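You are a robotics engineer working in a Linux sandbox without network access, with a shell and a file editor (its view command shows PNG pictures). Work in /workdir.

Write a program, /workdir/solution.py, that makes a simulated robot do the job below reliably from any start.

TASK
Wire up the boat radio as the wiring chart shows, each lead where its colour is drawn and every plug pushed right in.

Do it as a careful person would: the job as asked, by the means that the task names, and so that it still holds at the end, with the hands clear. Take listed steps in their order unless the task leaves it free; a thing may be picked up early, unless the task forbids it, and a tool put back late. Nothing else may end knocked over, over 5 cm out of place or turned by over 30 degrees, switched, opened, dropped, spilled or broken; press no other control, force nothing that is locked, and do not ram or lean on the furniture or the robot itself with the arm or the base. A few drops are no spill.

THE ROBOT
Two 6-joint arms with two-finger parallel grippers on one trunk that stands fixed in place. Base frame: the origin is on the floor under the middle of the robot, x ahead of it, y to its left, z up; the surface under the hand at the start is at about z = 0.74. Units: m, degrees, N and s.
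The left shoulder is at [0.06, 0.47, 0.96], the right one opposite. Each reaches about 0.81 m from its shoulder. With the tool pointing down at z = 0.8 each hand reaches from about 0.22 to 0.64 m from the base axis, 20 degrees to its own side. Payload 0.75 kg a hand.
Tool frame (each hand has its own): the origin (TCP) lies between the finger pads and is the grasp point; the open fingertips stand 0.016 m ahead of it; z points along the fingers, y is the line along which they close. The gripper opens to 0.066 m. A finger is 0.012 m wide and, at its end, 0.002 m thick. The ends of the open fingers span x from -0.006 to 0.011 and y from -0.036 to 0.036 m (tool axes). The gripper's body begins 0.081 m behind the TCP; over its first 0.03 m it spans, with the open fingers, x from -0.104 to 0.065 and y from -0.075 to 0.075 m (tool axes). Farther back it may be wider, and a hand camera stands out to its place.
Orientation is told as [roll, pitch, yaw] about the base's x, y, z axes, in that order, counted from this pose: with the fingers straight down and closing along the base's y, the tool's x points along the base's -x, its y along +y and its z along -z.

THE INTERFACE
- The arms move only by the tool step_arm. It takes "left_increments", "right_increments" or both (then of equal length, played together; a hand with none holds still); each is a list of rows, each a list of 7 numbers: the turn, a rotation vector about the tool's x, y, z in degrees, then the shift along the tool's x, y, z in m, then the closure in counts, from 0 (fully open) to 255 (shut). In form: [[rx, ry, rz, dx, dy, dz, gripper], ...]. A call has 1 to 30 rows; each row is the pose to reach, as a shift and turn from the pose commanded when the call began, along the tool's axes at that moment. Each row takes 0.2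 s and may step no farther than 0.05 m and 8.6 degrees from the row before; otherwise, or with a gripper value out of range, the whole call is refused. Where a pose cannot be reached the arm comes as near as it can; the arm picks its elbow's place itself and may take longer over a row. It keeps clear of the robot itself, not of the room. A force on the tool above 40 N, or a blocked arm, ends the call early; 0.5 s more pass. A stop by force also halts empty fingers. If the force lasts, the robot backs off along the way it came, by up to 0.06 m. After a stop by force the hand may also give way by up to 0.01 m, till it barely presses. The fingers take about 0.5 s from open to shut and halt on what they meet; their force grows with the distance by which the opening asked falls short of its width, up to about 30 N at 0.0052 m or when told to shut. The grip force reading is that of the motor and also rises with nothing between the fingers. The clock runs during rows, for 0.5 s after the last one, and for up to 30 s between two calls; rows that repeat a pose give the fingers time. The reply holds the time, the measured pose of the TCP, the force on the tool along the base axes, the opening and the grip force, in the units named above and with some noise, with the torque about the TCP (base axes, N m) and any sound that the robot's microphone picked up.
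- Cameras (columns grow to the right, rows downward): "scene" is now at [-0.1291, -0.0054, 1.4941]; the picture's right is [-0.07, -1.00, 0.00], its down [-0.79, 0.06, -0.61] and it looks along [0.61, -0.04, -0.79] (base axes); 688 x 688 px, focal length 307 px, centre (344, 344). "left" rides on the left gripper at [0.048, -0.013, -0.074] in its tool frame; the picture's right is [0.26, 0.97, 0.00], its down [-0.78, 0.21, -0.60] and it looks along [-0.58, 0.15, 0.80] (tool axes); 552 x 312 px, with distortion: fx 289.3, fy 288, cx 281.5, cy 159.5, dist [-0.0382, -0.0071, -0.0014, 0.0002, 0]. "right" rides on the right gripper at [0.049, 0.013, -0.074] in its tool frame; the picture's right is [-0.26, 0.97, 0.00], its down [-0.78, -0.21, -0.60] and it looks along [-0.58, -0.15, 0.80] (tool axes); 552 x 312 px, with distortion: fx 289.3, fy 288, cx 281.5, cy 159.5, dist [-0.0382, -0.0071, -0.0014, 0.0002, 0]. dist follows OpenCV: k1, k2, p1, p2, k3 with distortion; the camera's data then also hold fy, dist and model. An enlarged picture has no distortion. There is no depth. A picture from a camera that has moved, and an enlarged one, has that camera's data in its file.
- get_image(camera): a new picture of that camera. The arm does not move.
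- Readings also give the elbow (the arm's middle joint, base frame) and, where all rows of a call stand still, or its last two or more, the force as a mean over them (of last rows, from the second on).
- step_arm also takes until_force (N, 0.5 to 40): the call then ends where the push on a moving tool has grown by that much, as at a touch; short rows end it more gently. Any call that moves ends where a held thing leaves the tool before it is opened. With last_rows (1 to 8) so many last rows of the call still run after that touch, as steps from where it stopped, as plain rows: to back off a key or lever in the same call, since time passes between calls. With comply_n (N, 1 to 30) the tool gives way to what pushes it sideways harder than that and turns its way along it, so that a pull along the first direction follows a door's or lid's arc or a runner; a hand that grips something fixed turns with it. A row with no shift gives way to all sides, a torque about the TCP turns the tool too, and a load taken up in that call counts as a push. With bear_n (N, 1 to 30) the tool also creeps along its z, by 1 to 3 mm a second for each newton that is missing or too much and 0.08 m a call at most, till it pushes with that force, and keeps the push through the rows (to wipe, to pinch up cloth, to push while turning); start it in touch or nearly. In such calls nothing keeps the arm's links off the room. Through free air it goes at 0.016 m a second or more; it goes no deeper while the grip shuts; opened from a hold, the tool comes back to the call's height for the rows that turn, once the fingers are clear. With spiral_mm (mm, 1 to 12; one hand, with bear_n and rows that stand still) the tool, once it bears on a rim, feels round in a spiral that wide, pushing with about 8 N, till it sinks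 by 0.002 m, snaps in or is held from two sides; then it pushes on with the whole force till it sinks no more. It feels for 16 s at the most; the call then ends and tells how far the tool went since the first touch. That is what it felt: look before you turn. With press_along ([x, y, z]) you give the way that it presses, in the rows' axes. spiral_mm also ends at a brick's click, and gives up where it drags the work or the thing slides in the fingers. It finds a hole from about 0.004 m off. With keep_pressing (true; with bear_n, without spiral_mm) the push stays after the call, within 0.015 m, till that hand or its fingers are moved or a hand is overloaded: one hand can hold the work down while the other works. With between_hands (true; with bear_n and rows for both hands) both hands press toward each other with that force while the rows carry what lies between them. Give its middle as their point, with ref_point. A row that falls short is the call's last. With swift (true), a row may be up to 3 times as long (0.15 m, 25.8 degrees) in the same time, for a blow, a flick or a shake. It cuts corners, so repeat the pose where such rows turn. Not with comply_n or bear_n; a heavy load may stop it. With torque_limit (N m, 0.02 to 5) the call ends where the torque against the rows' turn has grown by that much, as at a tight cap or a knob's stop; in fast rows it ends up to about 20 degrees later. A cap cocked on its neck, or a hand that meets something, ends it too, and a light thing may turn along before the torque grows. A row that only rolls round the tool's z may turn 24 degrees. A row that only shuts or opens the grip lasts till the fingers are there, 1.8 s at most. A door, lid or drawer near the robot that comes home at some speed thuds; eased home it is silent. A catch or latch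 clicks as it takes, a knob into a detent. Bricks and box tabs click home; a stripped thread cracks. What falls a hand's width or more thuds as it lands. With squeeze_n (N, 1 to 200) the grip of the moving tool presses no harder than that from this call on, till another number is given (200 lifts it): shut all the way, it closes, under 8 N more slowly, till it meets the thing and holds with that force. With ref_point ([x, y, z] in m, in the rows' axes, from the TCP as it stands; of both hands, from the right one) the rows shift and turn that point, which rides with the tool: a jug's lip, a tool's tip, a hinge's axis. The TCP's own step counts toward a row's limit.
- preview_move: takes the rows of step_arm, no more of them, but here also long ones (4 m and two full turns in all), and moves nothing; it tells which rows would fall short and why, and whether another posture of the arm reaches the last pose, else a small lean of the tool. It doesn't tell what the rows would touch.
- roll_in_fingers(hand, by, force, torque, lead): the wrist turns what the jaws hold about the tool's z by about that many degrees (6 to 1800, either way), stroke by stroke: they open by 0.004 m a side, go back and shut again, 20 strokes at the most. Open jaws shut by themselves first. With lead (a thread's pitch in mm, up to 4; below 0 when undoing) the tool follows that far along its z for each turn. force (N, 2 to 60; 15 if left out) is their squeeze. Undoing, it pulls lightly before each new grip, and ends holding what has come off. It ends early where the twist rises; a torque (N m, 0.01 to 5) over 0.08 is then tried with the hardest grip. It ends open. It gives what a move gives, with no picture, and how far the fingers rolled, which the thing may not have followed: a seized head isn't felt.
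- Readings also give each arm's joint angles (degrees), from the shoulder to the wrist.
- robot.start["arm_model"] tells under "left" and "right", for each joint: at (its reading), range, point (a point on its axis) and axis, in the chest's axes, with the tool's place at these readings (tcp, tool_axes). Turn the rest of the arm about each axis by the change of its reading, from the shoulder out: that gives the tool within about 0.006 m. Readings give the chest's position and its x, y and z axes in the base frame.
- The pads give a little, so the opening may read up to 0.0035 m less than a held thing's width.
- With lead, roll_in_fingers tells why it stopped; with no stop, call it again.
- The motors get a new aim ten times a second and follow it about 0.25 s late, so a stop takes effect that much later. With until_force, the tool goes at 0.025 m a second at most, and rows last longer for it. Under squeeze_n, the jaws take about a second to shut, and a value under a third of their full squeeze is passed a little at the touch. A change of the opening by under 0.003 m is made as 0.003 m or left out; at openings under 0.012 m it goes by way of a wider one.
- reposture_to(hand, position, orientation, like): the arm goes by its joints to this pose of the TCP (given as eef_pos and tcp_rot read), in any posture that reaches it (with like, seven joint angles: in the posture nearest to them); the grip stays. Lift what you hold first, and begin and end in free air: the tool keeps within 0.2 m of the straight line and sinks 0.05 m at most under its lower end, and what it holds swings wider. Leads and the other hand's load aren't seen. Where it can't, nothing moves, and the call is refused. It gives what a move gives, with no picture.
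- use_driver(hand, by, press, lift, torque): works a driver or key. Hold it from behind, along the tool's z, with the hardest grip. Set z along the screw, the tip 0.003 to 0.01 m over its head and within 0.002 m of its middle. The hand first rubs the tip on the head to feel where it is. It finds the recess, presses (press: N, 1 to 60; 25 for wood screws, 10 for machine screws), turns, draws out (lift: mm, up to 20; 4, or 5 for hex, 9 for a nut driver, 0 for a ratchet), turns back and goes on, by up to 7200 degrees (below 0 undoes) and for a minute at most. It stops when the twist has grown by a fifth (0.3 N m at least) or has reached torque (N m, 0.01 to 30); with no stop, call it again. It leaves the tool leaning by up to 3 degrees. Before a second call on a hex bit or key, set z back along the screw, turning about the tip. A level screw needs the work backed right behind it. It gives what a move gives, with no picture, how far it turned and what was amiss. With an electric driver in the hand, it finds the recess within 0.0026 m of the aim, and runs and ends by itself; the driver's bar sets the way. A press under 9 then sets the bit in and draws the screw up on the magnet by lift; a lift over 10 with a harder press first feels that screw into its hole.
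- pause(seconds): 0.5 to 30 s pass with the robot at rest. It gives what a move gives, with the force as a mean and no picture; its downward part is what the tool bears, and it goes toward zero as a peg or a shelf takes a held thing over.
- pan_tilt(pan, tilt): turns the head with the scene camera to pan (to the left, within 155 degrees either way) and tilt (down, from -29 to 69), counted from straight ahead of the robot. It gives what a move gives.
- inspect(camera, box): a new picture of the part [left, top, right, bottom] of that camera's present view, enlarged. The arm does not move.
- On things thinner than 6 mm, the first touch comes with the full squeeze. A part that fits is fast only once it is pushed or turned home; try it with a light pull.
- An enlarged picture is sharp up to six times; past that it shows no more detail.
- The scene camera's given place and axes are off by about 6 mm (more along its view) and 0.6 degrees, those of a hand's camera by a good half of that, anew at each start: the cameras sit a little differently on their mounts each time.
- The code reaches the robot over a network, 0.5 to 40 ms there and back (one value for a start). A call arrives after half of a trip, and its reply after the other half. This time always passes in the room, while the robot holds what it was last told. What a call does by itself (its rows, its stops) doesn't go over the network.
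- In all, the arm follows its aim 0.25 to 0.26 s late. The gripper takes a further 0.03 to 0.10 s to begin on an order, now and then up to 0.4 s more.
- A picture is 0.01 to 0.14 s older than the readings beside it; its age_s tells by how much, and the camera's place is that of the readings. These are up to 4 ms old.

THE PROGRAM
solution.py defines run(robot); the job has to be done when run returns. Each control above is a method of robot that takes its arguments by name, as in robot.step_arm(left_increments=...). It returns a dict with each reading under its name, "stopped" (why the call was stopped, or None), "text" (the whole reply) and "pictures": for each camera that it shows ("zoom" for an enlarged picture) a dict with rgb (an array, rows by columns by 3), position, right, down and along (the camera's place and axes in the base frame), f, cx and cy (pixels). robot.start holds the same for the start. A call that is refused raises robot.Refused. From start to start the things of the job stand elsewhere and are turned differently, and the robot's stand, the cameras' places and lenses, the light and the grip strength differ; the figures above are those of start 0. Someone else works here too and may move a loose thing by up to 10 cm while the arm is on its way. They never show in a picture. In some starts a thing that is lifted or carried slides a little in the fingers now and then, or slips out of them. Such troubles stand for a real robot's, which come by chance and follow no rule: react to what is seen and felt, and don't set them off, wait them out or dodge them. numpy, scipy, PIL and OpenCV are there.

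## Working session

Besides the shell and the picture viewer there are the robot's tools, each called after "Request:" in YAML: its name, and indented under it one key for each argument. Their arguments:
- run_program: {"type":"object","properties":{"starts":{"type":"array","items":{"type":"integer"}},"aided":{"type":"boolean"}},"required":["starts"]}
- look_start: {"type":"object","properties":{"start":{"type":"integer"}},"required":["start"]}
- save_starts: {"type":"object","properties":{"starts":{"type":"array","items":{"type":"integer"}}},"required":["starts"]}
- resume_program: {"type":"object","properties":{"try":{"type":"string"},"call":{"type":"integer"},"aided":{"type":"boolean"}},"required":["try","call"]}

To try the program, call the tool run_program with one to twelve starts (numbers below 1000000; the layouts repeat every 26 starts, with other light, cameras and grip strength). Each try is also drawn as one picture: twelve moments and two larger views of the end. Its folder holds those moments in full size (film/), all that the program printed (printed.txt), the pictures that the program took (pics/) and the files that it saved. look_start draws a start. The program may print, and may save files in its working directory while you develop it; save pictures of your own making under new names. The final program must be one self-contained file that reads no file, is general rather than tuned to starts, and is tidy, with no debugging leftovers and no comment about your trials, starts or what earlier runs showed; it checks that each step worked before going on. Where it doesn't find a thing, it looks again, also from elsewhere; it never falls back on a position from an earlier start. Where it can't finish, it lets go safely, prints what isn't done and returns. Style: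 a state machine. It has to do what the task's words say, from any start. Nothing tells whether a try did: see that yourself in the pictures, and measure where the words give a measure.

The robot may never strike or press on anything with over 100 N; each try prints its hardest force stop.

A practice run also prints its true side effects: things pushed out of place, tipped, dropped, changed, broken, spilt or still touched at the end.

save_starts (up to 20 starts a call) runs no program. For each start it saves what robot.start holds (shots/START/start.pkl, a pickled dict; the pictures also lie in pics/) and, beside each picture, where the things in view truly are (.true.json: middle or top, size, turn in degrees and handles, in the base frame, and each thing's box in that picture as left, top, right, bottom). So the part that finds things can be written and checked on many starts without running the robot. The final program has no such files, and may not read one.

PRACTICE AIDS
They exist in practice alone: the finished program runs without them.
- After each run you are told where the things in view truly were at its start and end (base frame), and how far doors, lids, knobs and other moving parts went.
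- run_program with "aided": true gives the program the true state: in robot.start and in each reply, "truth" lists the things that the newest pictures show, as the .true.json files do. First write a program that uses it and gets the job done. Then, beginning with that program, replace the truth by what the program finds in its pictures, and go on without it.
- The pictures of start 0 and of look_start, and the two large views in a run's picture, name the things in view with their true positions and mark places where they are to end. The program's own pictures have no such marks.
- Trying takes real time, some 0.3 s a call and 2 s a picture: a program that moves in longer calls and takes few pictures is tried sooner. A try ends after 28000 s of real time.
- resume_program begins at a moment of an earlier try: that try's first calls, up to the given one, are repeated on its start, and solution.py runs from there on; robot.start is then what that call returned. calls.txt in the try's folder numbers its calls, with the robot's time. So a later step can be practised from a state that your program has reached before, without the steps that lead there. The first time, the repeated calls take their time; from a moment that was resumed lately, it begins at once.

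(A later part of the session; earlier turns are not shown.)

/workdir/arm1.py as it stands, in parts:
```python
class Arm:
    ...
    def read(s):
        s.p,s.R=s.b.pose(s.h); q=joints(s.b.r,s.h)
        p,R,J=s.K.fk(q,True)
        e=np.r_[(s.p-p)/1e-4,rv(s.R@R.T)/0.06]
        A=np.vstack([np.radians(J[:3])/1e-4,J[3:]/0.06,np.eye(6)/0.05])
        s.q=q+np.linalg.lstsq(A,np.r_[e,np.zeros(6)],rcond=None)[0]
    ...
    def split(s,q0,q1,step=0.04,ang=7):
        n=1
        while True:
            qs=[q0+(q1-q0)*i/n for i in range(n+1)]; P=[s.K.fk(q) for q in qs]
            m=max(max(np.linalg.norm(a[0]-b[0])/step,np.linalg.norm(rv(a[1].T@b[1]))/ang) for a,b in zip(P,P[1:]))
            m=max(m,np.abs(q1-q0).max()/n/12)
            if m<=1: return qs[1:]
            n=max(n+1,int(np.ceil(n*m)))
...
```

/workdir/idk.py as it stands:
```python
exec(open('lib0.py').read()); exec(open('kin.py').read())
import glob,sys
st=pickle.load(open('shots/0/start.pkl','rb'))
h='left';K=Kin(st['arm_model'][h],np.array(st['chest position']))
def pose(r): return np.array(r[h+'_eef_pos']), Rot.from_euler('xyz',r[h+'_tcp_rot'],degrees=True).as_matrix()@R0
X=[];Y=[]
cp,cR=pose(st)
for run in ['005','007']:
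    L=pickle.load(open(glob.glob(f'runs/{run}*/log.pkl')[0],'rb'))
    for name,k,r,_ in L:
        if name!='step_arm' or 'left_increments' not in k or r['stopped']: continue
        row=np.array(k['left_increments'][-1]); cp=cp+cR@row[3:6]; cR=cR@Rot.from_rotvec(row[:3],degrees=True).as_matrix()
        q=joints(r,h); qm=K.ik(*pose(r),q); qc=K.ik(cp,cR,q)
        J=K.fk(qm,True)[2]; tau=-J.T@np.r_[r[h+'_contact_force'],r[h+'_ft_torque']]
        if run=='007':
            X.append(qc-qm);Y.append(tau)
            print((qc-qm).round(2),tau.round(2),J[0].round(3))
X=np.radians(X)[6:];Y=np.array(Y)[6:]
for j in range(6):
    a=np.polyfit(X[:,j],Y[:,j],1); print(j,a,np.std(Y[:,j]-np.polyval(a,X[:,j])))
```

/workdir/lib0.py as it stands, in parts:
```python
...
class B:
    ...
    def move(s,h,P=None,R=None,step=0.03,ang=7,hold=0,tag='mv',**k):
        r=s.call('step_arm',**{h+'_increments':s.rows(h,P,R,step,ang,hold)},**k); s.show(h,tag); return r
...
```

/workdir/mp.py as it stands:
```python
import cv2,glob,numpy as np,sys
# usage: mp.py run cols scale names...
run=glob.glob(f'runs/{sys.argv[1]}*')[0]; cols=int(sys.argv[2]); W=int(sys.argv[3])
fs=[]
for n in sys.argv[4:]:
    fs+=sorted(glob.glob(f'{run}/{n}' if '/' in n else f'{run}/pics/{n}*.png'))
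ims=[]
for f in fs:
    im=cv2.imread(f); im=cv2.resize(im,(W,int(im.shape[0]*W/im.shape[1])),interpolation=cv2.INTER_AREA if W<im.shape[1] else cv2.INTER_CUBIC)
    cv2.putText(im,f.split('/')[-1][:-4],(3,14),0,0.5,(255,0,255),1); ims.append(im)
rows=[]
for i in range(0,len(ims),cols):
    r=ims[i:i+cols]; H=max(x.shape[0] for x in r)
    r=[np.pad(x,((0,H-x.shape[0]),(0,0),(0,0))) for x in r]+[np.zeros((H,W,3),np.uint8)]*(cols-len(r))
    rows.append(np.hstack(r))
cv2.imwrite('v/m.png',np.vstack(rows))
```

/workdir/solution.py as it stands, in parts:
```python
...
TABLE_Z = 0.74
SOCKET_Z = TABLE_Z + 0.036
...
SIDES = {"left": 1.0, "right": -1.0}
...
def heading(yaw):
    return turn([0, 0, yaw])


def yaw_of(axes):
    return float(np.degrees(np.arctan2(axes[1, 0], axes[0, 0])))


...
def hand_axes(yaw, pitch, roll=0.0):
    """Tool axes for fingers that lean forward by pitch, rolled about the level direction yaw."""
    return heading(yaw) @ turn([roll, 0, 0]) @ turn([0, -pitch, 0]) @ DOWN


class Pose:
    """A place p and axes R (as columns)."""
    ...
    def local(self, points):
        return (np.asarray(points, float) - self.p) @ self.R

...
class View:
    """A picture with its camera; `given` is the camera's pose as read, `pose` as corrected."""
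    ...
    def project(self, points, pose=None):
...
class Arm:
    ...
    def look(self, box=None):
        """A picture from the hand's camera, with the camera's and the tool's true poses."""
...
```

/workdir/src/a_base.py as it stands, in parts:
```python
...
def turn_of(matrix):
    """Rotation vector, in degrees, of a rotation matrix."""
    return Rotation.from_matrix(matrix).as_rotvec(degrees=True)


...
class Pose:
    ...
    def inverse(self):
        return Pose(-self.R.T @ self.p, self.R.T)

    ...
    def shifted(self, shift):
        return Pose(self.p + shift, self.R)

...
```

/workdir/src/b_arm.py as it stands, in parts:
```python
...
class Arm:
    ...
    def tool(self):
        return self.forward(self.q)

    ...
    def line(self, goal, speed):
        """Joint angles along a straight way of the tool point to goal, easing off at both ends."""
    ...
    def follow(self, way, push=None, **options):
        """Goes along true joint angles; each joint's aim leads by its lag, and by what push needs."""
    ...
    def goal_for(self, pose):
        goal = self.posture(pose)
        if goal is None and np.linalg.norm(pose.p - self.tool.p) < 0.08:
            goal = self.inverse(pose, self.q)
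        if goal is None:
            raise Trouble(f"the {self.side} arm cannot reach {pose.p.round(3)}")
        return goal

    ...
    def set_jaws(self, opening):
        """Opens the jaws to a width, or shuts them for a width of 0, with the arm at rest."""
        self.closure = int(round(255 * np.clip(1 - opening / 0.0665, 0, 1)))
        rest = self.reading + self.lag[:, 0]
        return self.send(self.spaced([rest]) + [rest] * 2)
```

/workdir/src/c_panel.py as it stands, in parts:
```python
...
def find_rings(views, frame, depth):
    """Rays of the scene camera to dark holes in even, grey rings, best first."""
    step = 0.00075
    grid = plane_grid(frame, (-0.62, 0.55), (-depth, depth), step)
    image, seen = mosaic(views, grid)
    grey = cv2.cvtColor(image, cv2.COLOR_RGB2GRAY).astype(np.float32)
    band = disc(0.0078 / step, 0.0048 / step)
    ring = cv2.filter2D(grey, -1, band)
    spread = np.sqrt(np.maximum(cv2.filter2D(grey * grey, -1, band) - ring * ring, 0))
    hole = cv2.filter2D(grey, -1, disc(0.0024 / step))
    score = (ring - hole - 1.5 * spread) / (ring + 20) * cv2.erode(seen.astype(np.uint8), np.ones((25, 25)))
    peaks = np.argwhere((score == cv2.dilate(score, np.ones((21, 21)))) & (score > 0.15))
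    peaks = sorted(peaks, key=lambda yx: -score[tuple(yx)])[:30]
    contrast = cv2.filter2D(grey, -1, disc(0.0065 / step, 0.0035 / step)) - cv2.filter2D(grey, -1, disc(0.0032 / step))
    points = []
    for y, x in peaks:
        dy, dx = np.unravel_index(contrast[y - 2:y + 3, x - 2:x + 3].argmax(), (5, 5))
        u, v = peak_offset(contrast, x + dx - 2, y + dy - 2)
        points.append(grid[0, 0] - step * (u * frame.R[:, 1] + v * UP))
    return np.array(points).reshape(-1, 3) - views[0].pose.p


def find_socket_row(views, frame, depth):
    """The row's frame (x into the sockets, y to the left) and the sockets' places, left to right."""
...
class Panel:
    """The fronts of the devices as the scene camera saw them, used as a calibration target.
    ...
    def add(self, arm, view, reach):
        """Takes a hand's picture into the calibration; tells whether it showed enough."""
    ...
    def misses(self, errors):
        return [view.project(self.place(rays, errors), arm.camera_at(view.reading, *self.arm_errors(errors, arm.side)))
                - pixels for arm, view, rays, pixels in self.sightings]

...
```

View /workdir/v/m.png

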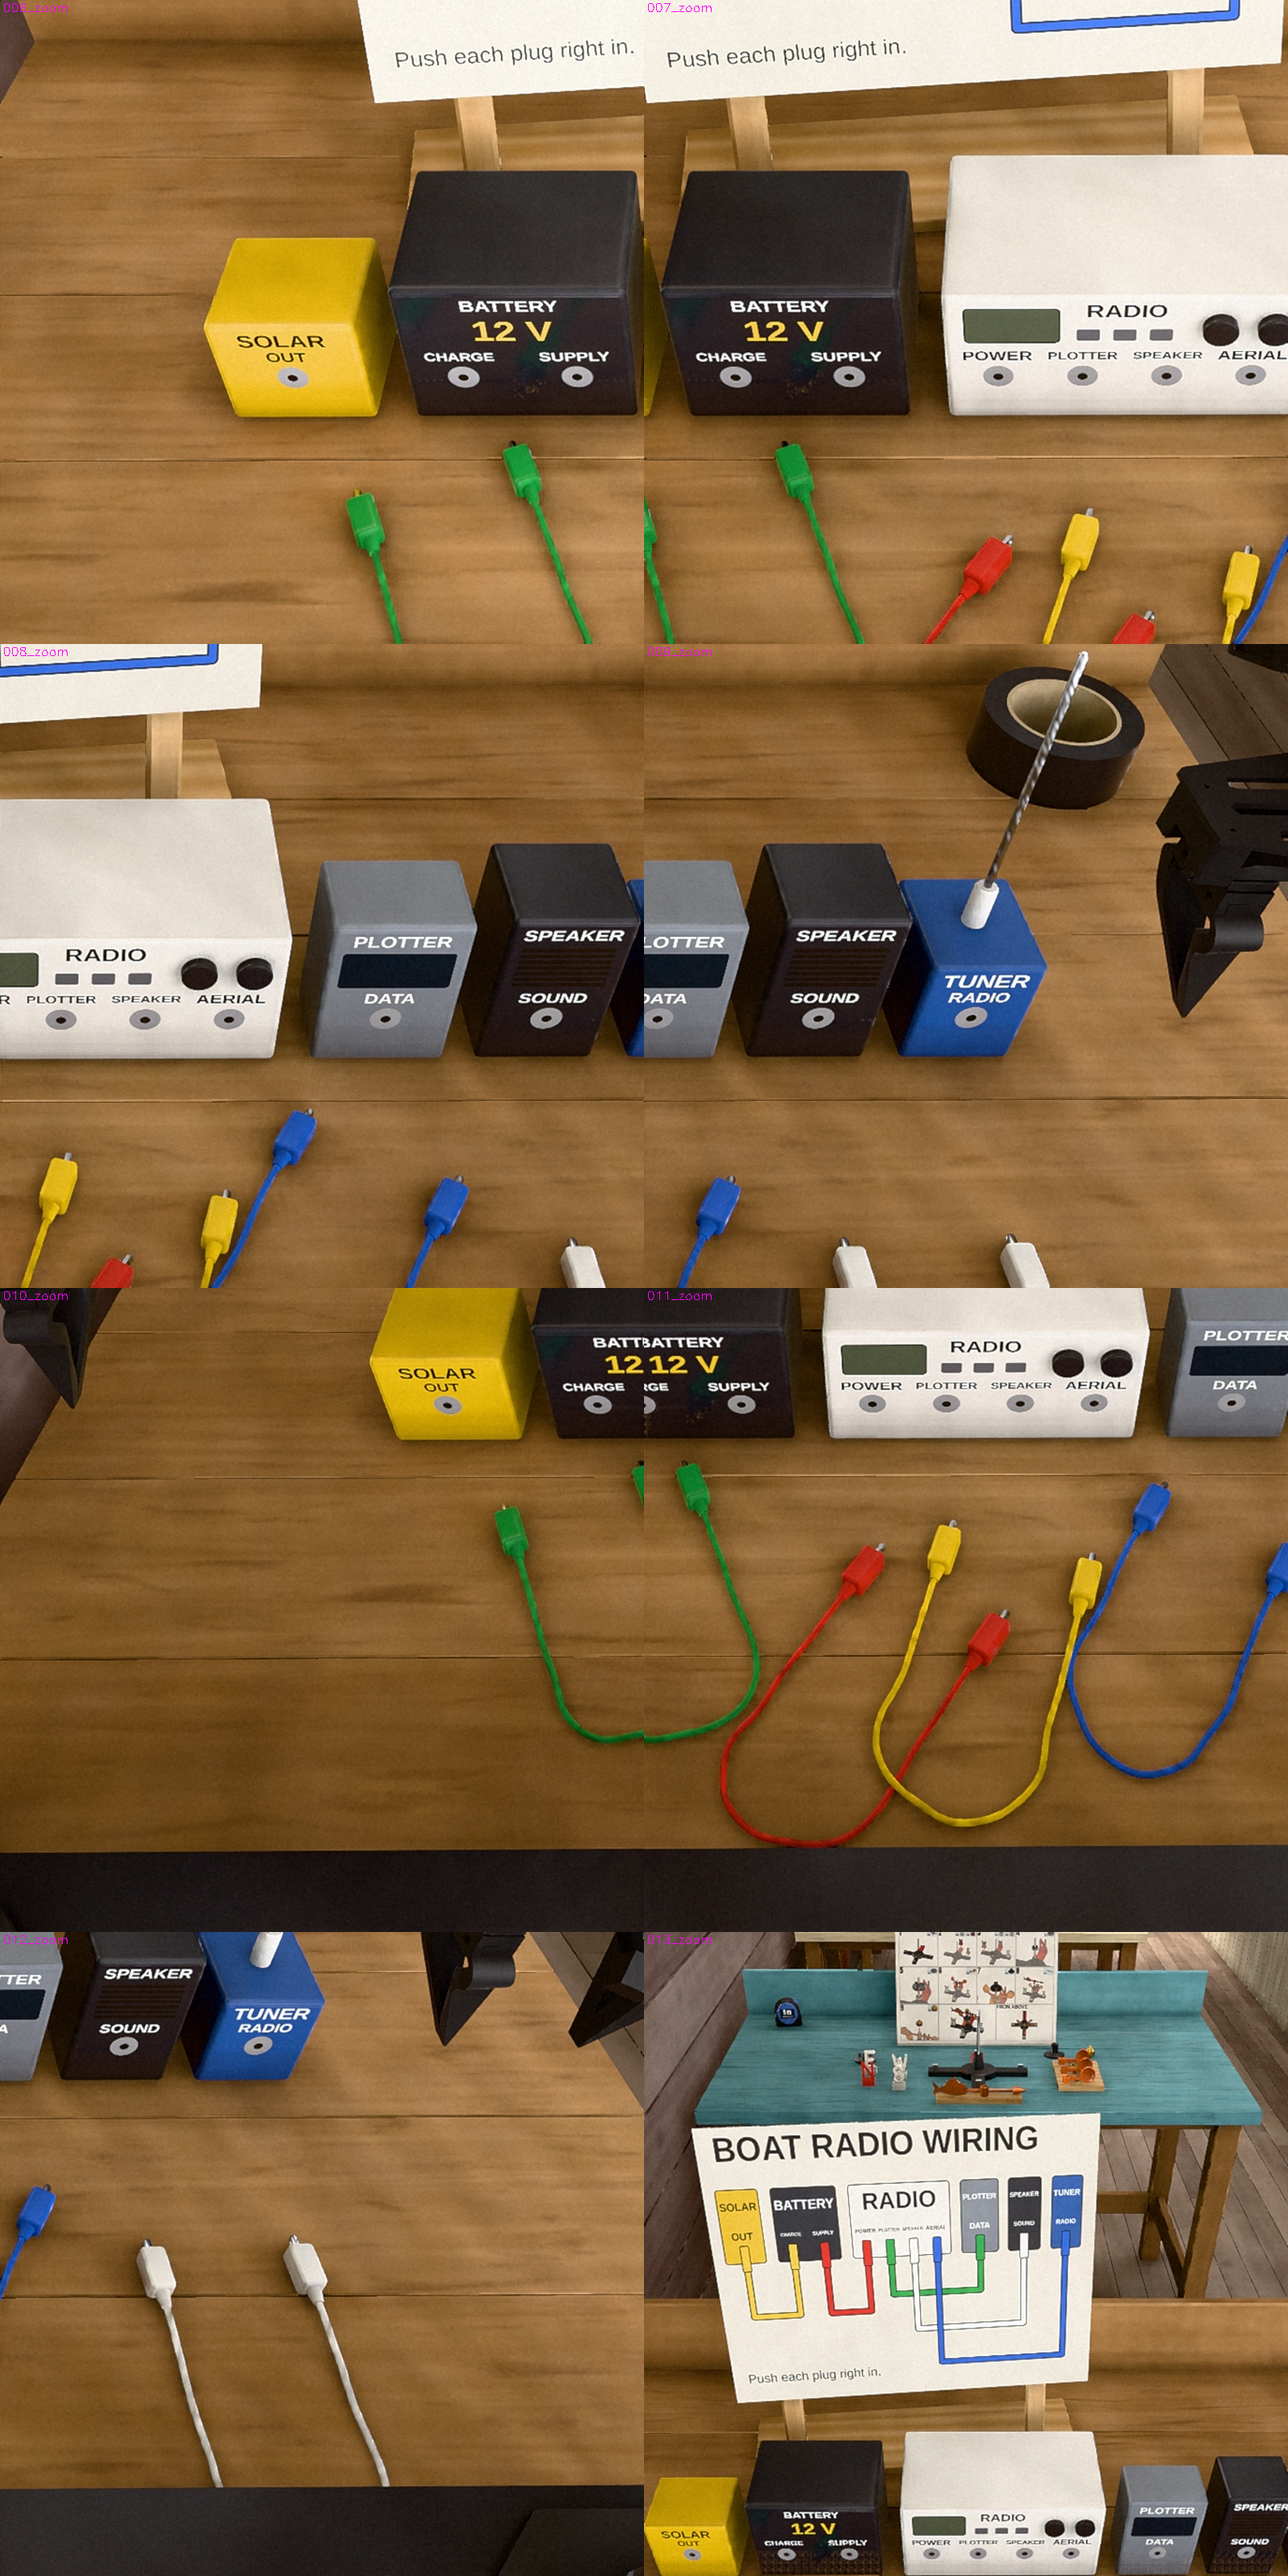

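```bash
cd /workdir; mkdir -p old; mv arm1.py cal*.py cal.pkl geo0.py idk.py kin.py lib0.py tmpl.pkl old/ 2>/dev/null
python3 - <<'E'
s=open('src/c_panel.py').read()
s=s.replace("""    score = (ring - hole - 1.5 * spread) / (ring + 20) * cv2.erode(seen.astype(np.uint8), np.ones((25, 25)))
""","""    inner = cv2.erode(seen.astype(np.uint8), np.ones((25, 25)), borderValue=0)
    score = (ring - hole - 1.5 * spread) / (ring + 20) * inner
""")
open('src/c_panel.py','w').write(s)
E
cat > src/dev.py <<'E'


# ---------------------------------------------------------------- dev harness
import pickle, time, traceback, os, io
np.set_printoptions(precision=4, suppress=True, linewidth=200)


class Spy:
    def __init__(s, robot):
        s.robot, s.start, s.Refused = robot, robot.start, robot.Refused
        s.log = []; s.truth = robot.start.get('truth'); s.t = 0; s.notes = []; s.base = 0
    def __getattr__(s, name):
        if name.startswith('__'): raise AttributeError(name)
        def call(**k):
            r = getattr(s.robot, name)(**k)
            if r.get('truth'): s.truth = r['truth']
            s.t = r.get('time_s', s.t)
            s.last = r
            keep = dict(r)
            if not KEEP_PICS: keep['pictures'] = {c: {a: b for a, b in p.items() if a != 'rgb'} for c, p in (r.get('pictures') or {}).items()}
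            s.log.append((name, k, keep))
            return r
        return call
    @property
    def n(s): return s.base + len(s.log)
    def plugs(s, col): return [t for t in (s.truth or []) if t['name'] == col + ' radio plug']
    def save(s): dump((dict(s.start), s.log, s.notes), 'log.pkl')

KEEP_PICS = True

class _P(pickle.Pickler):
    def persistent_id(s, o):
        if isinstance(o, Spy): return ('robot',)
        if isinstance(o, type) and globals().get(o.__name__) is o and o.__module__ == __name__: return ('class', o.__name__)
        return None

def dump(o, path):
    with open(path, 'wb') as f: _P(f, protocol=4).dump(o)

def load(path, robot=None):
    class U(pickle.Unpickler):
        def persistent_load(s, pid): return robot if pid[0] == 'robot' else globals()[pid[1]]
    with open(path, 'rb') as f: return U(f).load()

def checkpoint(job):
    dump(job, 'ck_%d.pkl' % job.robot.n)

def restore(robot, folder, n):
    robot.base = n
    return load('/workdir/%s/ck_%d.pkl' % (folder, n), robot)

def true_pose(t):
    return Pose(t['centre'], heading(t['yaw'] + 90))
E
cat > exp.py <<'E'
def zooms(robot, wide, corners, across):
    px = wide.project(corners); lo, hi = px.min(0), px.max(0)
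    side = max((hi[0]-lo[0])/across+6, hi[1]-lo[1], 116)
    out=[]
    for u in np.linspace(lo[0], hi[0]-side, across):
        v=(lo[1]+hi[1]-side)/2
        box=[int(u),int(v),int(u)+int(side),int(v)+int(side)]
        out.append(View(robot.inspect(camera='scene',box=box)['pictures']['zoom']))
    return out
def run(robot):
    robot=Spy(robot)
    try: go(robot)
    finally: robot.save()
def park(a): a.move(Pose([0.33,a.sign*0.42,1.02],hand_axes(0,0)))
class J: pass
def go(robot):
    global KEEP_PICS
    KEEP_PICS=False
    job=J(); job.robot=robot
    job.arms=arms={s:Arm(robot,s) for s in SIDES}
    for a in arms.values(): park(a)
    robot.pan_tilt(pan=0,tilt=45)
    job.wide=wide=View(robot.get_image(camera='scene')['pictures']['scene']); job.truth=robot.truth
    job.Z=Z=zooms(robot,wide,[[x,y,SOCKET_Z+0.02] for x in(0.44,0.64) for y in(-0.56,0.45)],4)
    frame,_=find_socket_row(Z,Pose([0.53,0,SOCKET_Z],np.eye(3)),0.12)
    frame,sock=find_socket_row(Z,frame,0.025)
    job.T=zooms(robot,wide,[[x,y,TABLE_Z] for x in(0.22,0.55) for y in(-0.55,0.5)],3)
    u,v=wide.project([0.8,0,0.98]); job.C=View(robot.inspect(camera='scene',box=[int(u-105),int(v-105),int(u+105),int(v+105)])['pictures']['zoom'])
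    job.panel=P=Panel(Z,frame,sock,arms); cnt=[]
    for s,a in arms.items():
        first=True
        for k,back,up,yaw,pit,roll in {'left':[(1.5,.15,.09,0,18,0),(0.3,.12,.06,0,30,25),(1.5,.10,.05,-15,22,0),(2.3,.09,.04,22,30,0),(3.3,.10,.04,0,30,-20),(4,.17,.05,0,30,0)],
                                       'right':[(7.3,.15,.09,0,18,0),(8.6,.12,.06,0,25,25),(7.6,.10,.05,0,30,-25),(6.3,.09,.04,-22,30,0),(4.5,.10,.04,0,30,20),(3.5,.17,.05,0,30,0)]}[s]:
            y=np.interp(k,range(10),P.frame.local(P.sockets)[:,1])
            pose=P.frame@Pose([-back,y,up],hand_axes(yaw,pit,roll))
            a.move(pose)
            ok=P.add(a,a.look(),0.035 if first else 0.015); first=first and not ok
            cnt.append(len(P.sightings[-1][3]) if ok else 0)
        a.move(Pose([0.38,a.sign*0.25,0.9],hand_axes(0,15))); park(a)
    print(cnt,'rms',np.sqrt(np.mean(np.concatenate(P.misses(P.errors))**2)).round(2),P.frame.p,round(yaw_of(P.frame.R),2),robot.n)
    checkpoint(job)
E
cat > mk.sh <<'E'
#!/bin/bash
cd /workdir; cat src/[a-c]_*.py $(ls src/[d-z]_*.py 2>/dev/null) > lib.py; cat src/dev.py >> lib.py; cat lib.py ${1:-exp.py} > solution.py; python3 -c "import ast;ast.parse(open('solution.py').read())"
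E
chmod +x mk.sh; ./mk.sh; df -h /workdir | tail -1; du -sh runs
```

```text
/dev/vda        252G  1.7G   80G   3% /
205M	runs
```

Request:
run_program:
  starts: [0,2,4,5]
  aided: true

```text
start 0: the program ran to its end; ended at 54 s after 40 calls; force stops 0; side effects: none; picture: runs/011_start0/film.png
truly, at the start (base frame, m): yellow radio lead middle [0.356, -0.187, 0.751]; yellow radio plug middle [0.45, -0.119, 0.748], turned -76.0 degrees; yellow radio plug middle [0.473, -0.212, 0.748], turned -76.0 degrees; red radio lead middle [0.321, 0.059, 0.743]; red radio plug middle [0.44, 0.043, 0.748], turned -122.0 degrees; red radio plug middle [0.39, -0.039, 0.748], turned -122.0 degrees; green radio lead middle [0.363, 0.349, 0.743]; green radio plug middle [0.481, 0.373, 0.748], turned -102.0 degrees; green radio plug middle [0.461, 0.279, 0.748], turned -102.0 degrees; white radio lead middle [0.365, -0.393, 0.743]; white radio plug middle [0.485, -0.392, 0.748], turned -113.0 degrees; white radio plug middle [0.448, -0.48, 0.748], turned -113.0 degrees; blue radio lead middle [0.261, -0.165, 0.743]; blue radio plug middle [0.375, -0.128, 0.748], turned -96.0 degrees; blue radio plug middle [0.365, -0.224, 0.748], turned -96.0 degrees
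truly, at the end (base frame, m): yellow radio lead middle [0.356, -0.187, 0.751]; yellow radio plug middle [0.45, -0.119, 0.748], turned -76.0 degrees; yellow radio plug middle [0.473, -0.212, 0.748], turned -76.0 degrees; red radio lead middle [0.321, 0.059, 0.743]; red radio plug middle [0.44, 0.043, 0.748], turned -122.0 degrees; red radio plug middle [0.39, -0.039, 0.748], turned -122.0 degrees; green radio lead middle [0.363, 0.349, 0.743]; green radio plug middle [0.481, 0.373, 0.748], turned -102.0 degrees; green radio plug middle [0.461, 0.279, 0.748], turned -102.0 degrees; white radio lead middle [0.365, -0.393, 0.743]; white radio plug middle [0.485, -0.392, 0.748], turned -113.0 degrees; white radio plug middle [0.448, -0.48, 0.748], turned -113.0 degrees; blue radio lead middle [0.261, -0.165, 0.743]; blue radio plug middle [0.375, -0.128, 0.748], turned -96.0 degrees; blue radio plug middle [0.365, -0.224, 0.748], turned -96.0 degrees
[12, 6, 11, 11, 16, 21, 9, 11, 8, 7, 19, 20] rms 0.23 [0.5222 0.     0.776 ] 0.51 40

start 2: the program ran to its end; ended at 53 s after 40 calls; force stops 0; side effects: none; picture: runs/011_start2/film.png
truly, at the start (base frame, m): yellow radio lead middle [0.296, -0.089, 0.745]; yellow radio plug middle [0.367, 0.011, 0.748], turned -62.0 degrees; yellow radio plug middle [0.411, -0.075, 0.748], turned -57.0 degrees; red radio lead middle [0.282, 0.094, 0.743]; red radio plug middle [0.365, 0.181, 0.748], turned -67.0 degrees; red radio plug middle [0.401, 0.092, 0.748], turned -67.0 degrees; green radio lead middle [0.32, 0.238, 0.743]; green radio plug middle [0.416, 0.281, 0.748], turned -78.0 degrees; green radio plug middle [0.436, 0.187, 0.748], turned -78.0 degrees; white radio lead middle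 [0.261, -0.348, 0.743]; white radio plug middle [0.374, -0.309, 0.748], turned -94.0 degrees; white radio plug middle [0.367, -0.404, 0.748], turned -94.0 degrees; blue radio lead middle [0.34, -0.184, 0.744]; blue radio plug middle [0.464, -0.167, 0.748], turned -101.0 degrees; blue radio plug middle [0.428, -0.253, 0.748], turned -102.0 degrees
truly, at the end (base frame, m): yellow radio lead middle [0.296, -0.089, 0.745]; yellow radio plug middle [0.367, 0.011, 0.748], turned -62.0 degrees; yellow radio plug middle [0.411, -0.075, 0.748], turned -57.0 degrees; red radio lead middle [0.282, 0.094, 0.743]; red radio plug middle [0.365, 0.181, 0.748], turned -67.0 degrees; red radio plug middle [0.401, 0.092, 0.748], turned -67.0 degrees; green radio lead middle [0.32, 0.238, 0.743]; green radio plug middle [0.416, 0.281, 0.748], turned -78.0 degrees; green radio plug middle [0.436, 0.187, 0.748], turned -78.0 degrees; white radio lead middle [0.261, -0.348, 0.743]; white radio plug middle [0.374, -0.309, 0.748], turned -94.0 degrees; white radio plug middle [0.367, -0.404, 0.748], turned -94.0 degrees; blue radio lead middle [0.34, -0.184, 0.744]; blue radio plug middle [0.464, -0.167, 0.748], turned -101.0 degrees; blue radio plug middle [0.428, -0.253, 0.748], turned -102.0 degrees
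[10, 5, 10, 10, 14, 22, 9, 13, 6, 6, 18, 19] rms 0.24 [0.5159 0.     0.776 ] 0.01 40

start 4: the program ran to its end; ended at 54 s after 40 calls; force stops 0; side effects: none; picture: runs/011_start4/film.png
truly, at the start (base frame, m): yellow radio lead middle [0.337, -0.058, 0.743]; yellow radio plug middle [0.453, -0.025, 0.748], turned -98.0 degrees; yellow radio plug middle [0.44, -0.12, 0.748], turned -98.0 degrees; red radio lead middle [0.248, 0.068, 0.743]; red radio plug middle [0.34, 0.145, 0.748], turned -73.0 degrees; red radio plug middle [0.367, 0.053, 0.748], turned -73.0 degrees; green radio lead middle [0.35, 0.287, 0.743]; green radio plug middle [0.468, 0.307, 0.748], turned -104.0 degrees; green radio plug middle [0.445, 0.213, 0.748], turned -104.0 degrees; white radio lead middle [0.297, -0.395, 0.743]; white radio plug middle [0.387, -0.316, 0.748], turned -72.0 degrees; white radio plug middle [0.416, -0.408, 0.748], turned -72.0 degrees; blue radio lead middle [0.339, -0.248, 0.743]; blue radio plug middle [0.423, -0.163, 0.748], turned -69.0 degrees; blue radio plug middle [0.458, -0.253, 0.748], turned -69.0 degrees
truly, at the end (base frame, m): yellow radio lead middle [0.337, -0.058, 0.743]; yellow radio plug middle [0.453, -0.025, 0.748], turned -98.0 degrees; yellow radio plug middle [0.44, -0.12, 0.748], turned -98.0 degrees; red radio lead middle [0.248, 0.068, 0.743]; red radio plug middle [0.34, 0.145, 0.748], turned -73.0 degrees; red radio plug middle [0.367, 0.053, 0.748], turned -73.0 degrees; green radio lead middle [0.35, 0.287, 0.743]; green radio plug middle [0.468, 0.307, 0.748], turned -104.0 degrees; green radio plug middle [0.445, 0.213, 0.748], turned -104.0 degrees; white radio lead middle [0.297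, -0.395, 0.743]; white radio plug middle [0.387, -0.316, 0.748], turned -72.0 degrees; white radio plug middle [0.416, -0.408, 0.748], turned -72.0 degrees; blue radio lead middle [0.339, -0.248, 0.743]; blue radio plug middle [0.423, -0.163, 0.748], turned -69.0 degrees; blue radio plug middle [0.458, -0.253, 0.748], turned -69.0 degrees
[10, 5, 9, 10, 15, 20, 10, 11, 8, 7, 19, 21] rms 0.26 [0.5183 0.     0.776 ] 0.07 40

start 5: the program ran to its end; ended at 54 s after 40 calls; force stops 0; side effects: none; picture: runs/011_start5/film.png
truly, at the start (base frame, m): yellow radio lead middle [0.314, 0.057, 0.743]; yellow radio plug middle [0.417, 0.117, 0.748], turned -84.0 degrees; yellow radio plug middle [0.43, 0.022, 0.748], turned -83.0 degrees; red radio lead middle [0.254, 0.143, 0.744]; red radio plug middle [0.375, 0.158, 0.748], turned -106.0 degrees; red radio plug middle [0.343, 0.066, 0.748], turned -105.0 degrees; green radio lead middle [0.345, 0.351, 0.743]; green radio plug middle [0.465, 0.348, 0.748], turned -116.0 degrees; green radio plug middle [0.423, 0.261, 0.748], turned -115.0 degrees; white radio lead middle [0.277, -0.418, 0.743]; white radio plug middle [0.338, -0.315, 0.748], turned -54.0 degrees; white radio plug middle [0.395, -0.393, 0.748], turned -54.0 degrees; blue radio lead middle [0.357, -0.327, 0.743]; blue radio plug middle [0.418, -0.224, 0.748], turned -54.0 degrees; blue radio plug middle [0.474, -0.302, 0.748], turned -54.0 degrees
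truly, at the end (base frame, m): yellow radio lead middle [0.314, 0.057, 0.743]; yellow radio plug middle [0.417, 0.117, 0.748], turned -84.0 degrees; yellow radio plug middle [0.43, 0.022, 0.748], turned -83.0 degrees; red radio lead middle [0.254, 0.143, 0.744]; red radio plug middle [0.375, 0.158, 0.748], turned -106.0 degrees; red radio plug middle [0.343, 0.066, 0.748], turned -105.0 degrees; green radio lead middle [0.345, 0.351, 0.743]; green radio plug middle [0.465, 0.348, 0.748], turned -116.0 degrees; green radio plug middle [0.423, 0.261, 0.748], turned -115.0 degrees; white radio lead middle [0.277, -0.418, 0.743]; white radio plug middle [0.338, -0.315, 0.748], turned -54.0 degrees; white radio plug middle [0.395, -0.393, 0.748], turned -54.0 degrees; blue radio lead middle [0.357, -0.327, 0.743]; blue radio plug middle [0.418, -0.224, 0.748], turned -54.0 degrees; blue radio plug middle [0.474, -0.302, 0.748], turned -54.0 degrees
[10, 5, 9, 10, 15, 20, 9, 10, 7, 8, 18, 20] rms 0.31 [0.5213 0.     0.776 ] 0.39 40
```

```bash
cd /workdir; cat > exp.py <<'E'
class J: pass
def run(robot):
    robot=Spy(robot)
    try: go(robot, restore(robot,'runs/011_start2',40))
    finally: robot.save()
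def close_up(a, point, size=104):
    wide=a.look()
    u,v=wide.project(point)
    u=int(np.clip(u-size*0.885,0,552-size*1.77)); v=int(np.clip(v-size/2,0,312-size))
    z=a.look([u,v,u+int(size*1.77),v+size]); z.truth=a.robot.truth
    a.robot.notes.append(z); return z
def go(robot,job):
    L,R=job.arms['left'],job.arms['right']; P=job.panel
    t=[t for t in job.truth if t['name']=='red radio plug']; t=min(t,key=lambda t:t['centre'][1]); pl=true_pose(t); yaw=yaw_of(pl.R)
    L.move(Pose([0.36,0.2,0.88],hand_axes(0,15)))
    for dy,pit,back,up in [(-75,20,0.04,0.03),(-75,0,0.02,0.04),(-30,15,0.05,0.03),(0,10,0.03,0.03),(0,30,0.02,0.03)]:
        L.move(Pose(pl.p+heading(yaw+dy)@[-back,0,0.01+up],hand_axes(yaw+dy,pit)))
        close_up(L,pl.p)
    L.set_jaws(0.036)
    g=pl@Pose([-0.006,0,0.012],hand_axes(0,30))
    L.move(g.shifted([0,0,0.015]),within=0.002); close_up(L,pl.p)
    L.move(g,speed=0.008,within=0.001); print('at grasp',(L.tool.p-g.p)*1000); close_up(L,pl.p)
    L.set_jaws(0); print(L.width,(L.tool.p-g.p)*1000); close_up(L,pl.p); print(robot.plugs('red'))
    job.hold=L.tool.inverse()@pl
    L.move(L.tool.shifted([0,0,0.04]),speed=0.02); close_up(L,(L.tool@job.hold).p)
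    s=Pose(P.sockets[2],P.frame.R)
    L.move(s@Pose([-0.06,0,0],np.eye(3))@job.hold.inverse(),within=0.002)
    close_up(L,(L.tool@job.hold).p); print(robot.plugs('red'),(L.tool@job.hold).p)
    R.move(Pose([0.38,-0.25,0.9],hand_axes(0,15)))
    R.move(Pose([0.42,-0.03,0.80],hand_axes(60,35)))
    close_up(R,(L.tool@job.hold).p+[0.02,0,0],60)
    print(robot.n); checkpoint(job)
E
./mk.sh
```

```text
(no output)
```

Request:
resume_program:
  try: "runs/011_start2"
  call: 40
  aided: true

```text
start 2: the program ran to its end; ended at 86 s after 38 calls; force stops 0; side effects: rs red lead b is still touched; picture: runs/012_start2/film.png
truly, at the start (base frame, m): yellow radio lead middle [0.296, -0.089, 0.745]; yellow radio plug middle [0.367, 0.011, 0.748], turned -62.0 degrees; yellow radio plug middle [0.411, -0.075, 0.748], turned -57.0 degrees; red radio lead middle [0.282, 0.094, 0.743]; red radio plug middle [0.365, 0.181, 0.748], turned -67.0 degrees; red radio plug middle [0.401, 0.092, 0.748], turned -67.0 degrees; green radio lead middle [0.32, 0.238, 0.743]; green radio plug middle [0.416, 0.281, 0.748], turned -78.0 degrees; green radio plug middle [0.436, 0.187, 0.748], turned -78.0 degrees; white radio lead middle [0.261, -0.348, 0.743]; white radio plug middle [0.374, -0.309, 0.748], turned -94.0 degrees; white radio plug middle [0.367, -0.404, 0.748], turned -94.0 degrees; blue radio lead middle [0.34, -0.184, 0.744]; blue radio plug middle [0.464, -0.167, 0.748], turned -101.0 degrees; blue radio plug middle [0.428, -0.253, 0.748], turned -102.0 degrees
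truly, at the end (base frame, m): yellow radio lead middle [0.296, -0.089, 0.745]; yellow radio plug middle [0.367, 0.011, 0.748], turned -62.0 degrees; yellow radio plug middle [0.411, -0.075, 0.748], turned -57.0 degrees; red radio lead middle [0.317, 0.105, 0.751]; red radio plug middle [0.365, 0.181, 0.748], turned -67.0 degrees; red radio plug middle [0.457, 0.12, 0.776], turned -91.0 degrees; green radio lead middle [0.32, 0.238, 0.743]; green radio plug middle [0.416, 0.281, 0.748], turned -78.0 degrees; green radio plug middle [0.436, 0.187, 0.748], turned -78.0 degrees; white radio lead middle [0.261, -0.348, 0.743]; white radio plug middle [0.374, -0.309, 0.748], turned -94.0 degrees; white radio plug middle [0.367, -0.404, 0.748], turned -94.0 degrees; blue radio lead middle [0.34, -0.184, 0.744]; blue radio plug middle [0.464, -0.167, 0.748], turned -101.0 degrees; blue radio plug middle [0.428, -0.253, 0.748], turned -102.0 degrees; wiring chart middle [0.769, -0.028, 0.948], turned -110.0 degrees
at grasp [ 0.2867 -0.0538  0.0843]
0.0149 [0.595  0.3144 0.3955]
[{'name': 'red radio plug', 'centre': [0.365, 0.181, 0.748], 'size': [0.016, 0.016, 0.05], 'yaw': -67.0, 'tilt': 90, 'foot_top_z': [0.74, 0.756]}, {'name': 'red radio plug', 'centre': [0.403, 0.09, 0.748], 'size': [0.016, 0.016, 0.05], 'yaw': -67.0, 'tilt': 90, 'foot_top_z': [0.74, 0.756]}]
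[{'name': 'red radio plug', 'centre': [0.365, 0.181, 0.748], 'size': [0.016, 0.016, 0.05], 'yaw': -67.0, 'tilt': 90, 'foot_top_z': [0.74, 0.756]}, {'name': 'red radio plug', 'centre': [0.457, 0.12, 0.775], 'size': [0.016, 0.016, 0.05], 'yaw': -91.0, 'tilt': 90, 'foot_top_z': [0.767, 0.783]}] [0.4552 0.1202 0.7749]
78
```

```bash
cd /workdir; python3 mp.py 012_start2 3 552 '*zoom*'
```

```text
(no output)
```

View /workdir/v/m.png

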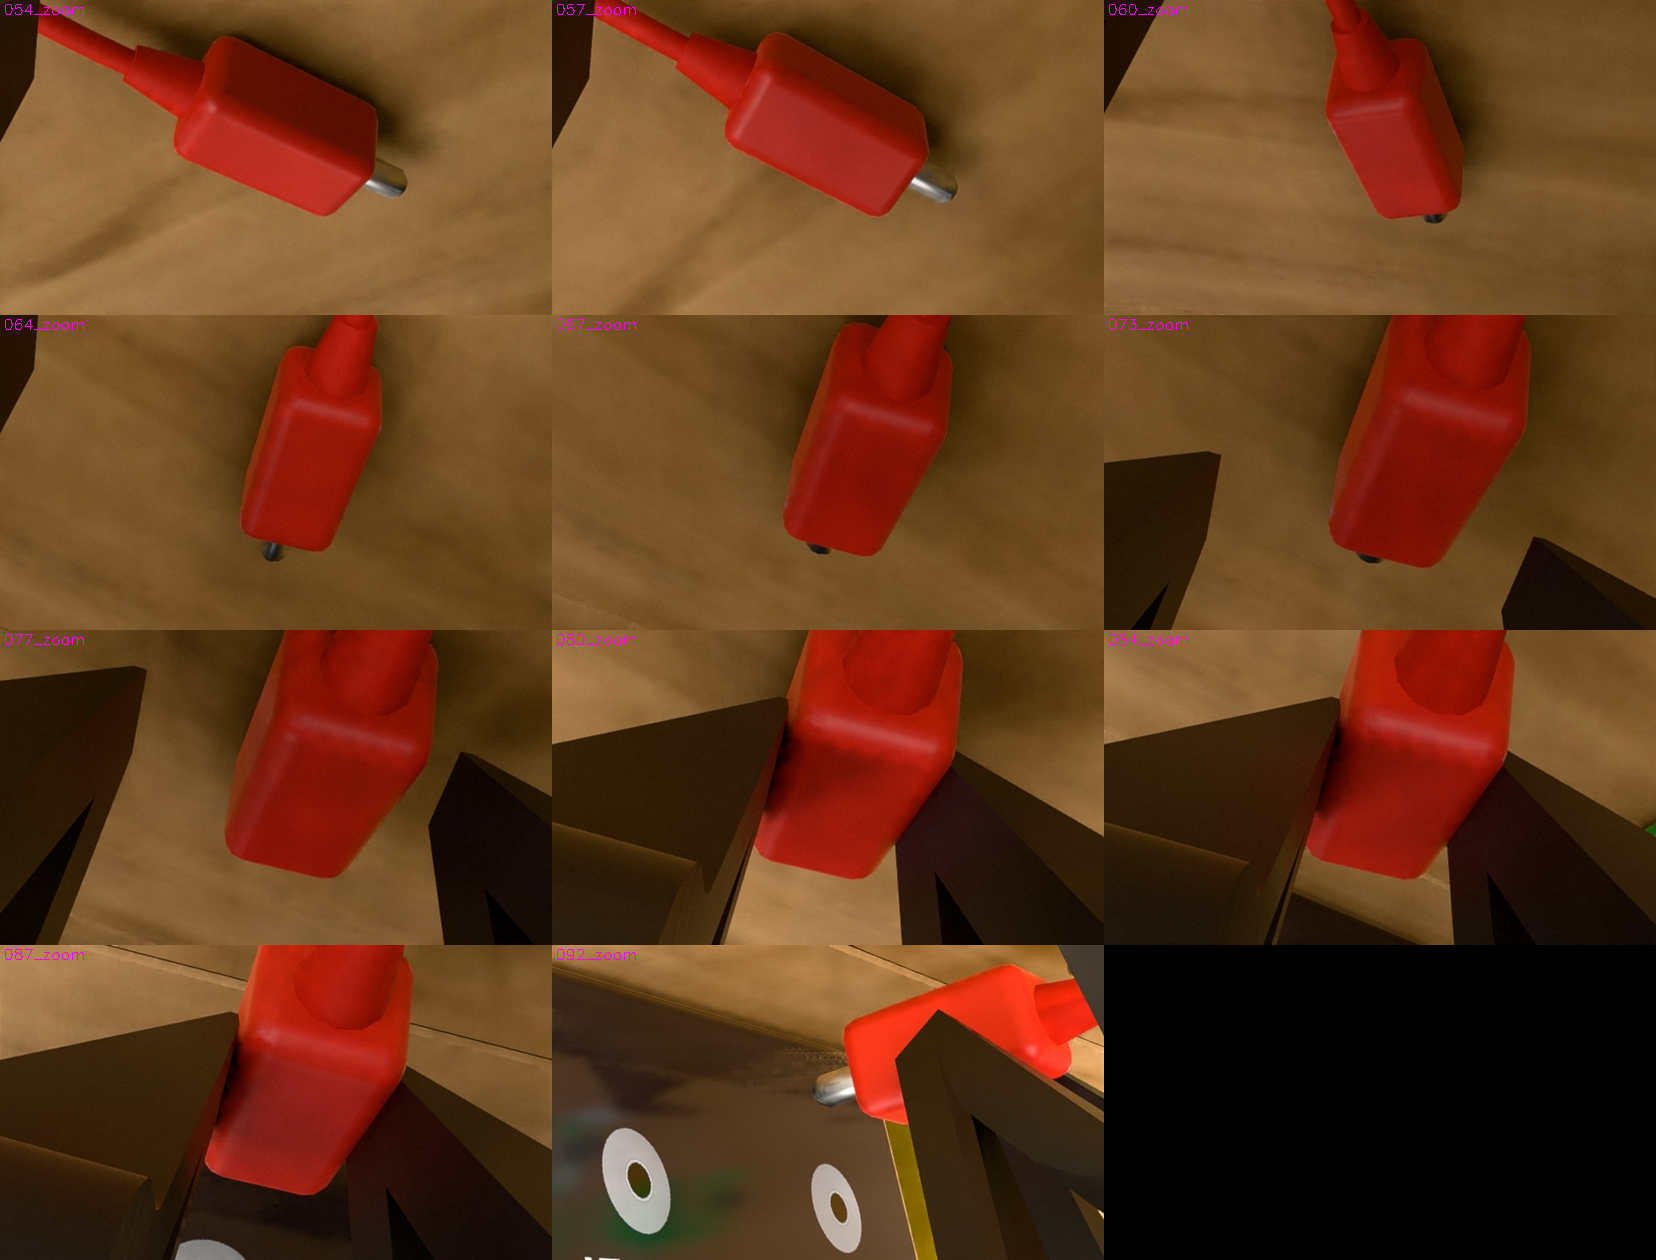

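```bash
cd /workdir; cat > exp.py <<'E'
class J: pass
def run(robot):
    robot=Spy(robot)
    try: go(robot, restore(robot,'runs/012_start2',78))
    finally: robot.save()
def go(robot,job):
    L,R=job.arms['left'],job.arms['right']; P=job.panel
    job.hold=Pose(job.hold.p+job.hold.R@[0.002,0,0],job.hold.R)
    s=Pose(P.sockets[2],P.frame.R); print('socket',s.p)
    def at(x,y=0,z=0): return s@Pose([x-0.025,y,z],np.eye(3))@job.hold.inverse()
    def say(tag,r=None):
        wide=R.look(); u,v=wide.project(s.p); R.look([int(u-53),int(v-30),int(u+53),int(v+30)])
        t=max(robot.plugs('red'),key=lambda t:t['centre'][2])
        tip=s.inverse()@L.tool@job.hold@Pose([0.025,0,0],np.eye(3))
        print(tag,'tip',(tip.p*1000).round(1),turn_of(tip.R).round(1),'true',t['centre'],t['yaw'],t['tilt'],'F',L.force,'' if r is None else (r['stopped'],r.get('sound'),[l for l in r['text'].split('\n') if 'ound' in l or 'lick' in l]))
    for x in (-0.02,-0.008,-0.003):
        L.move(at(x),speed=0.006); say(x)
    prev=0
    for x,F in [(0.003,3),(0.005,6),(0.008,10),(0.010,15),(0.010,20),(0.010,25),(0.010,30),(0.010,0)]:
        goal=L.goal_for(at(x)); way=L.line(goal,0.002); way+= [goal]*2
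        r=L.follow(way,push=[s.R[:,0]*f for f in np.r_[np.linspace(prev,F,len(way)-2),F,F]]); prev=F
        say((x,F),r)
    print(r['text'])
    print(robot.n); checkpoint(job)
E
./mk.sh
```

```text
(no output)
```

Request:
resume_program:
  try: "runs/012_start2"
  call: 78
  aided: true

```text
start 2: the program ran to its end; ended at 107 s after 33 calls; force stops 0; side effects: rs red lead b is still touched; picture: runs/013_start2/film.png
truly, at the start (base frame, m): yellow radio lead middle [0.296, -0.089, 0.745]; yellow radio plug middle [0.367, 0.011, 0.748], turned -62.0 degrees; yellow radio plug middle [0.411, -0.075, 0.748], turned -57.0 degrees; red radio lead middle [0.282, 0.094, 0.743]; red radio plug middle [0.365, 0.181, 0.748], turned -67.0 degrees; red radio plug middle [0.401, 0.092, 0.748], turned -67.0 degrees; green radio lead middle [0.32, 0.238, 0.743]; green radio plug middle [0.416, 0.281, 0.748], turned -78.0 degrees; green radio plug middle [0.436, 0.187, 0.748], turned -78.0 degrees; white radio lead middle [0.261, -0.348, 0.743]; white radio plug middle [0.374, -0.309, 0.748], turned -94.0 degrees; white radio plug middle [0.367, -0.404, 0.748], turned -94.0 degrees; blue radio lead middle [0.34, -0.184, 0.744]; blue radio plug middle [0.464, -0.167, 0.748], turned -101.0 degrees; blue radio plug middle [0.428, -0.253, 0.748], turned -102.0 degrees
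truly, at the end (base frame, m): yellow radio lead middle [0.296, -0.089, 0.745]; yellow radio plug middle [0.367, 0.011, 0.748], turned -62.0 degrees; yellow radio plug middle [0.411, -0.075, 0.748], turned -57.0 degrees; red radio lead middle [0.345, 0.096, 0.752]; red radio plug middle [0.365, 0.181, 0.748], turned -67.0 degrees; red radio plug middle [0.495, 0.116, 0.776], turned -90.0 degrees; green radio lead middle [0.32, 0.238, 0.743]; green radio plug middle [0.416, 0.281, 0.748], turned -78.0 degrees; green radio plug middle [0.436, 0.187, 0.748], turned -78.0 degrees; white radio lead middle [0.261, -0.348, 0.743]; white radio plug middle [0.374, -0.309, 0.748], turned -94.0 degrees; white radio plug middle [0.367, -0.404, 0.748], turned -94.0 degrees; blue radio lead middle [0.34, -0.184, 0.744]; blue radio plug middle [0.464, -0.167, 0.748], turned -101.0 degrees; blue radio plug middle [0.428, -0.253, 0.748], turned -102.0 degrees; wiring chart middle [0.769, -0.028, 0.948], turned -110.0 degrees
socket [0.5159 0.1206 0.776 ]
-0.02 tip [-20.7  -1.    1.1] [-0.1  0.2  0.3] true [0.47, 0.119, 0.778] -90.0 90 F [-5.7  5.6  0.8] 
-0.008 tip [-9.  -0.5  0.4] [-0.   0.2 -0.1] true [0.482, 0.12, 0.777] -90.0 90 F [-4.2  3.9  1.8] 
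-0.003 tip [-3.8  0.8  0.3] [0.  0.  0.1] true [0.487, 0.121, 0.777] -90.0 90 F [-3.8  3.7  2.7] 
(0.003, 3) tip [ 4.9  1.5 -0.9] [0.2 0.1 0.3] true [0.495, 0.122, 0.776] -90.0 90 F [-9.93  6.91  3.07] (None, None, [])
(0.005, 6) tip [ 4.8  0.2 -0.8] [-0.1  0.2  0.1] true [0.495, 0.121, 0.776] -90.0 90 F [-5.14 -1.45 -2.59] (None, None, [])
(0.008, 10) tip [ 4.9  0.2 -1. ] [0.1 0.4 0.3] true [0.495, 0.12, 0.776] -90.0 90 F [-20.21   9.34   3.74] (None, None, [])
(0.01, 15) tip [ 5.5 -0.7 -1.9] [-0.1  0.6  0.6] true [0.495, 0.119, 0.776] -89.0 90 F [-30.7   12.25   8.07] (None, None, [])
(0.01, 20) tip [ 5.6 -0.8 -2. ] [-0.1  0.6  0.6] true [0.495, 0.119, 0.776] -89.0 90 F [-30.51   7.05   3.7 ] (None, None, [])
(0.01, 25) tip [ 5.8 -0.8 -1.9] [-0.3  0.7  0.8] true [0.495, 0.119, 0.776] -88.0 89 F [-32.6    5.83   0.2 ] (None, None, [])
(0.01, 30) tip [ 5.2 -1.7 -1.5] [-0.5  0.7  1. ] true [0.495, 0.118, 0.776] -88.0 88 F [-0.1  0.6 -0.5] ('stopped in row 5 (left hand): the arm was blocked; the commanded pose is now the measured one', None, [])
(0.01, 0) tip [ 5.2 -4.9 -1.1] [ 0.1  0.2 -0.9] true [0.495, 0.116, 0.776] -90.0 88 F [-2.73 -0.56  0.04] (None, None, [])
time_s: 106.6
left_eef_pos: [0.4923, 0.122, 0.7888]
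left_tcp_rot: [-0.3, -28.7, -1.0]
left_contact_force: [-1.5, -1.8, -0.2]
left_mean force: [-2.73, -0.56, 0.04]
left_ft_torque: [0.17, 0.1, 0.09]
left_gripper_width: 0.0149
left_grip_force: 33.4
left_joint angles: [45.7, 41.4, 0.0, 85.8, -34.2, 36.3, 69.5]
left_elbow: [0.23, 0.2963, 1.1461]
right_eef_pos: [0.4242, -0.0229, 0.8051]
right_tcp_rot: [-2.2, -35.9, 62.3]
right_contact_force: [-0.9, -1.5, -1.0]
right_mean force: [-1.11, -1.13, 0.21]
right_ft_torque: [0.05, -0.11, -0.03]
right_gripper_width: 0.0659
right_grip_force: 0.1
right_joint angles: [48.9, 37.9, 0.0, 92.2, 22.0, 15.4, -32.2]
right_elbow: [0.212, -0.2957, 1.1602]
left joints allow a turn about the tool's z of: [240.0, -100.0]
chest position: [-0.0003, -0.0001, 0.9598]
chest axes: [[1.0, 0.0, 0.0001], [0.0, 1.0, 0.0], [-0.0001, 0.0, 1.0]]
head pan, tilt: [0.0, 45.0]
stops so far: 1
111
```

```bash
cd /workdir; python3 mp.py 013_start2 3 552 '09[5-9]*zoom*' '1*zoom*'; ls runs/013_start2/pics | grep zoom.png | tr '\n' ' '
```

```text
094_zoom.png 097_zoom.png 100_zoom.png 103_zoom.png 107_zoom.png 110_zoom.png 113_zoom.png 117_zoom.png 120_zoom.png 123_zoom.png 127_zoom.png 130_zoom.png 
```

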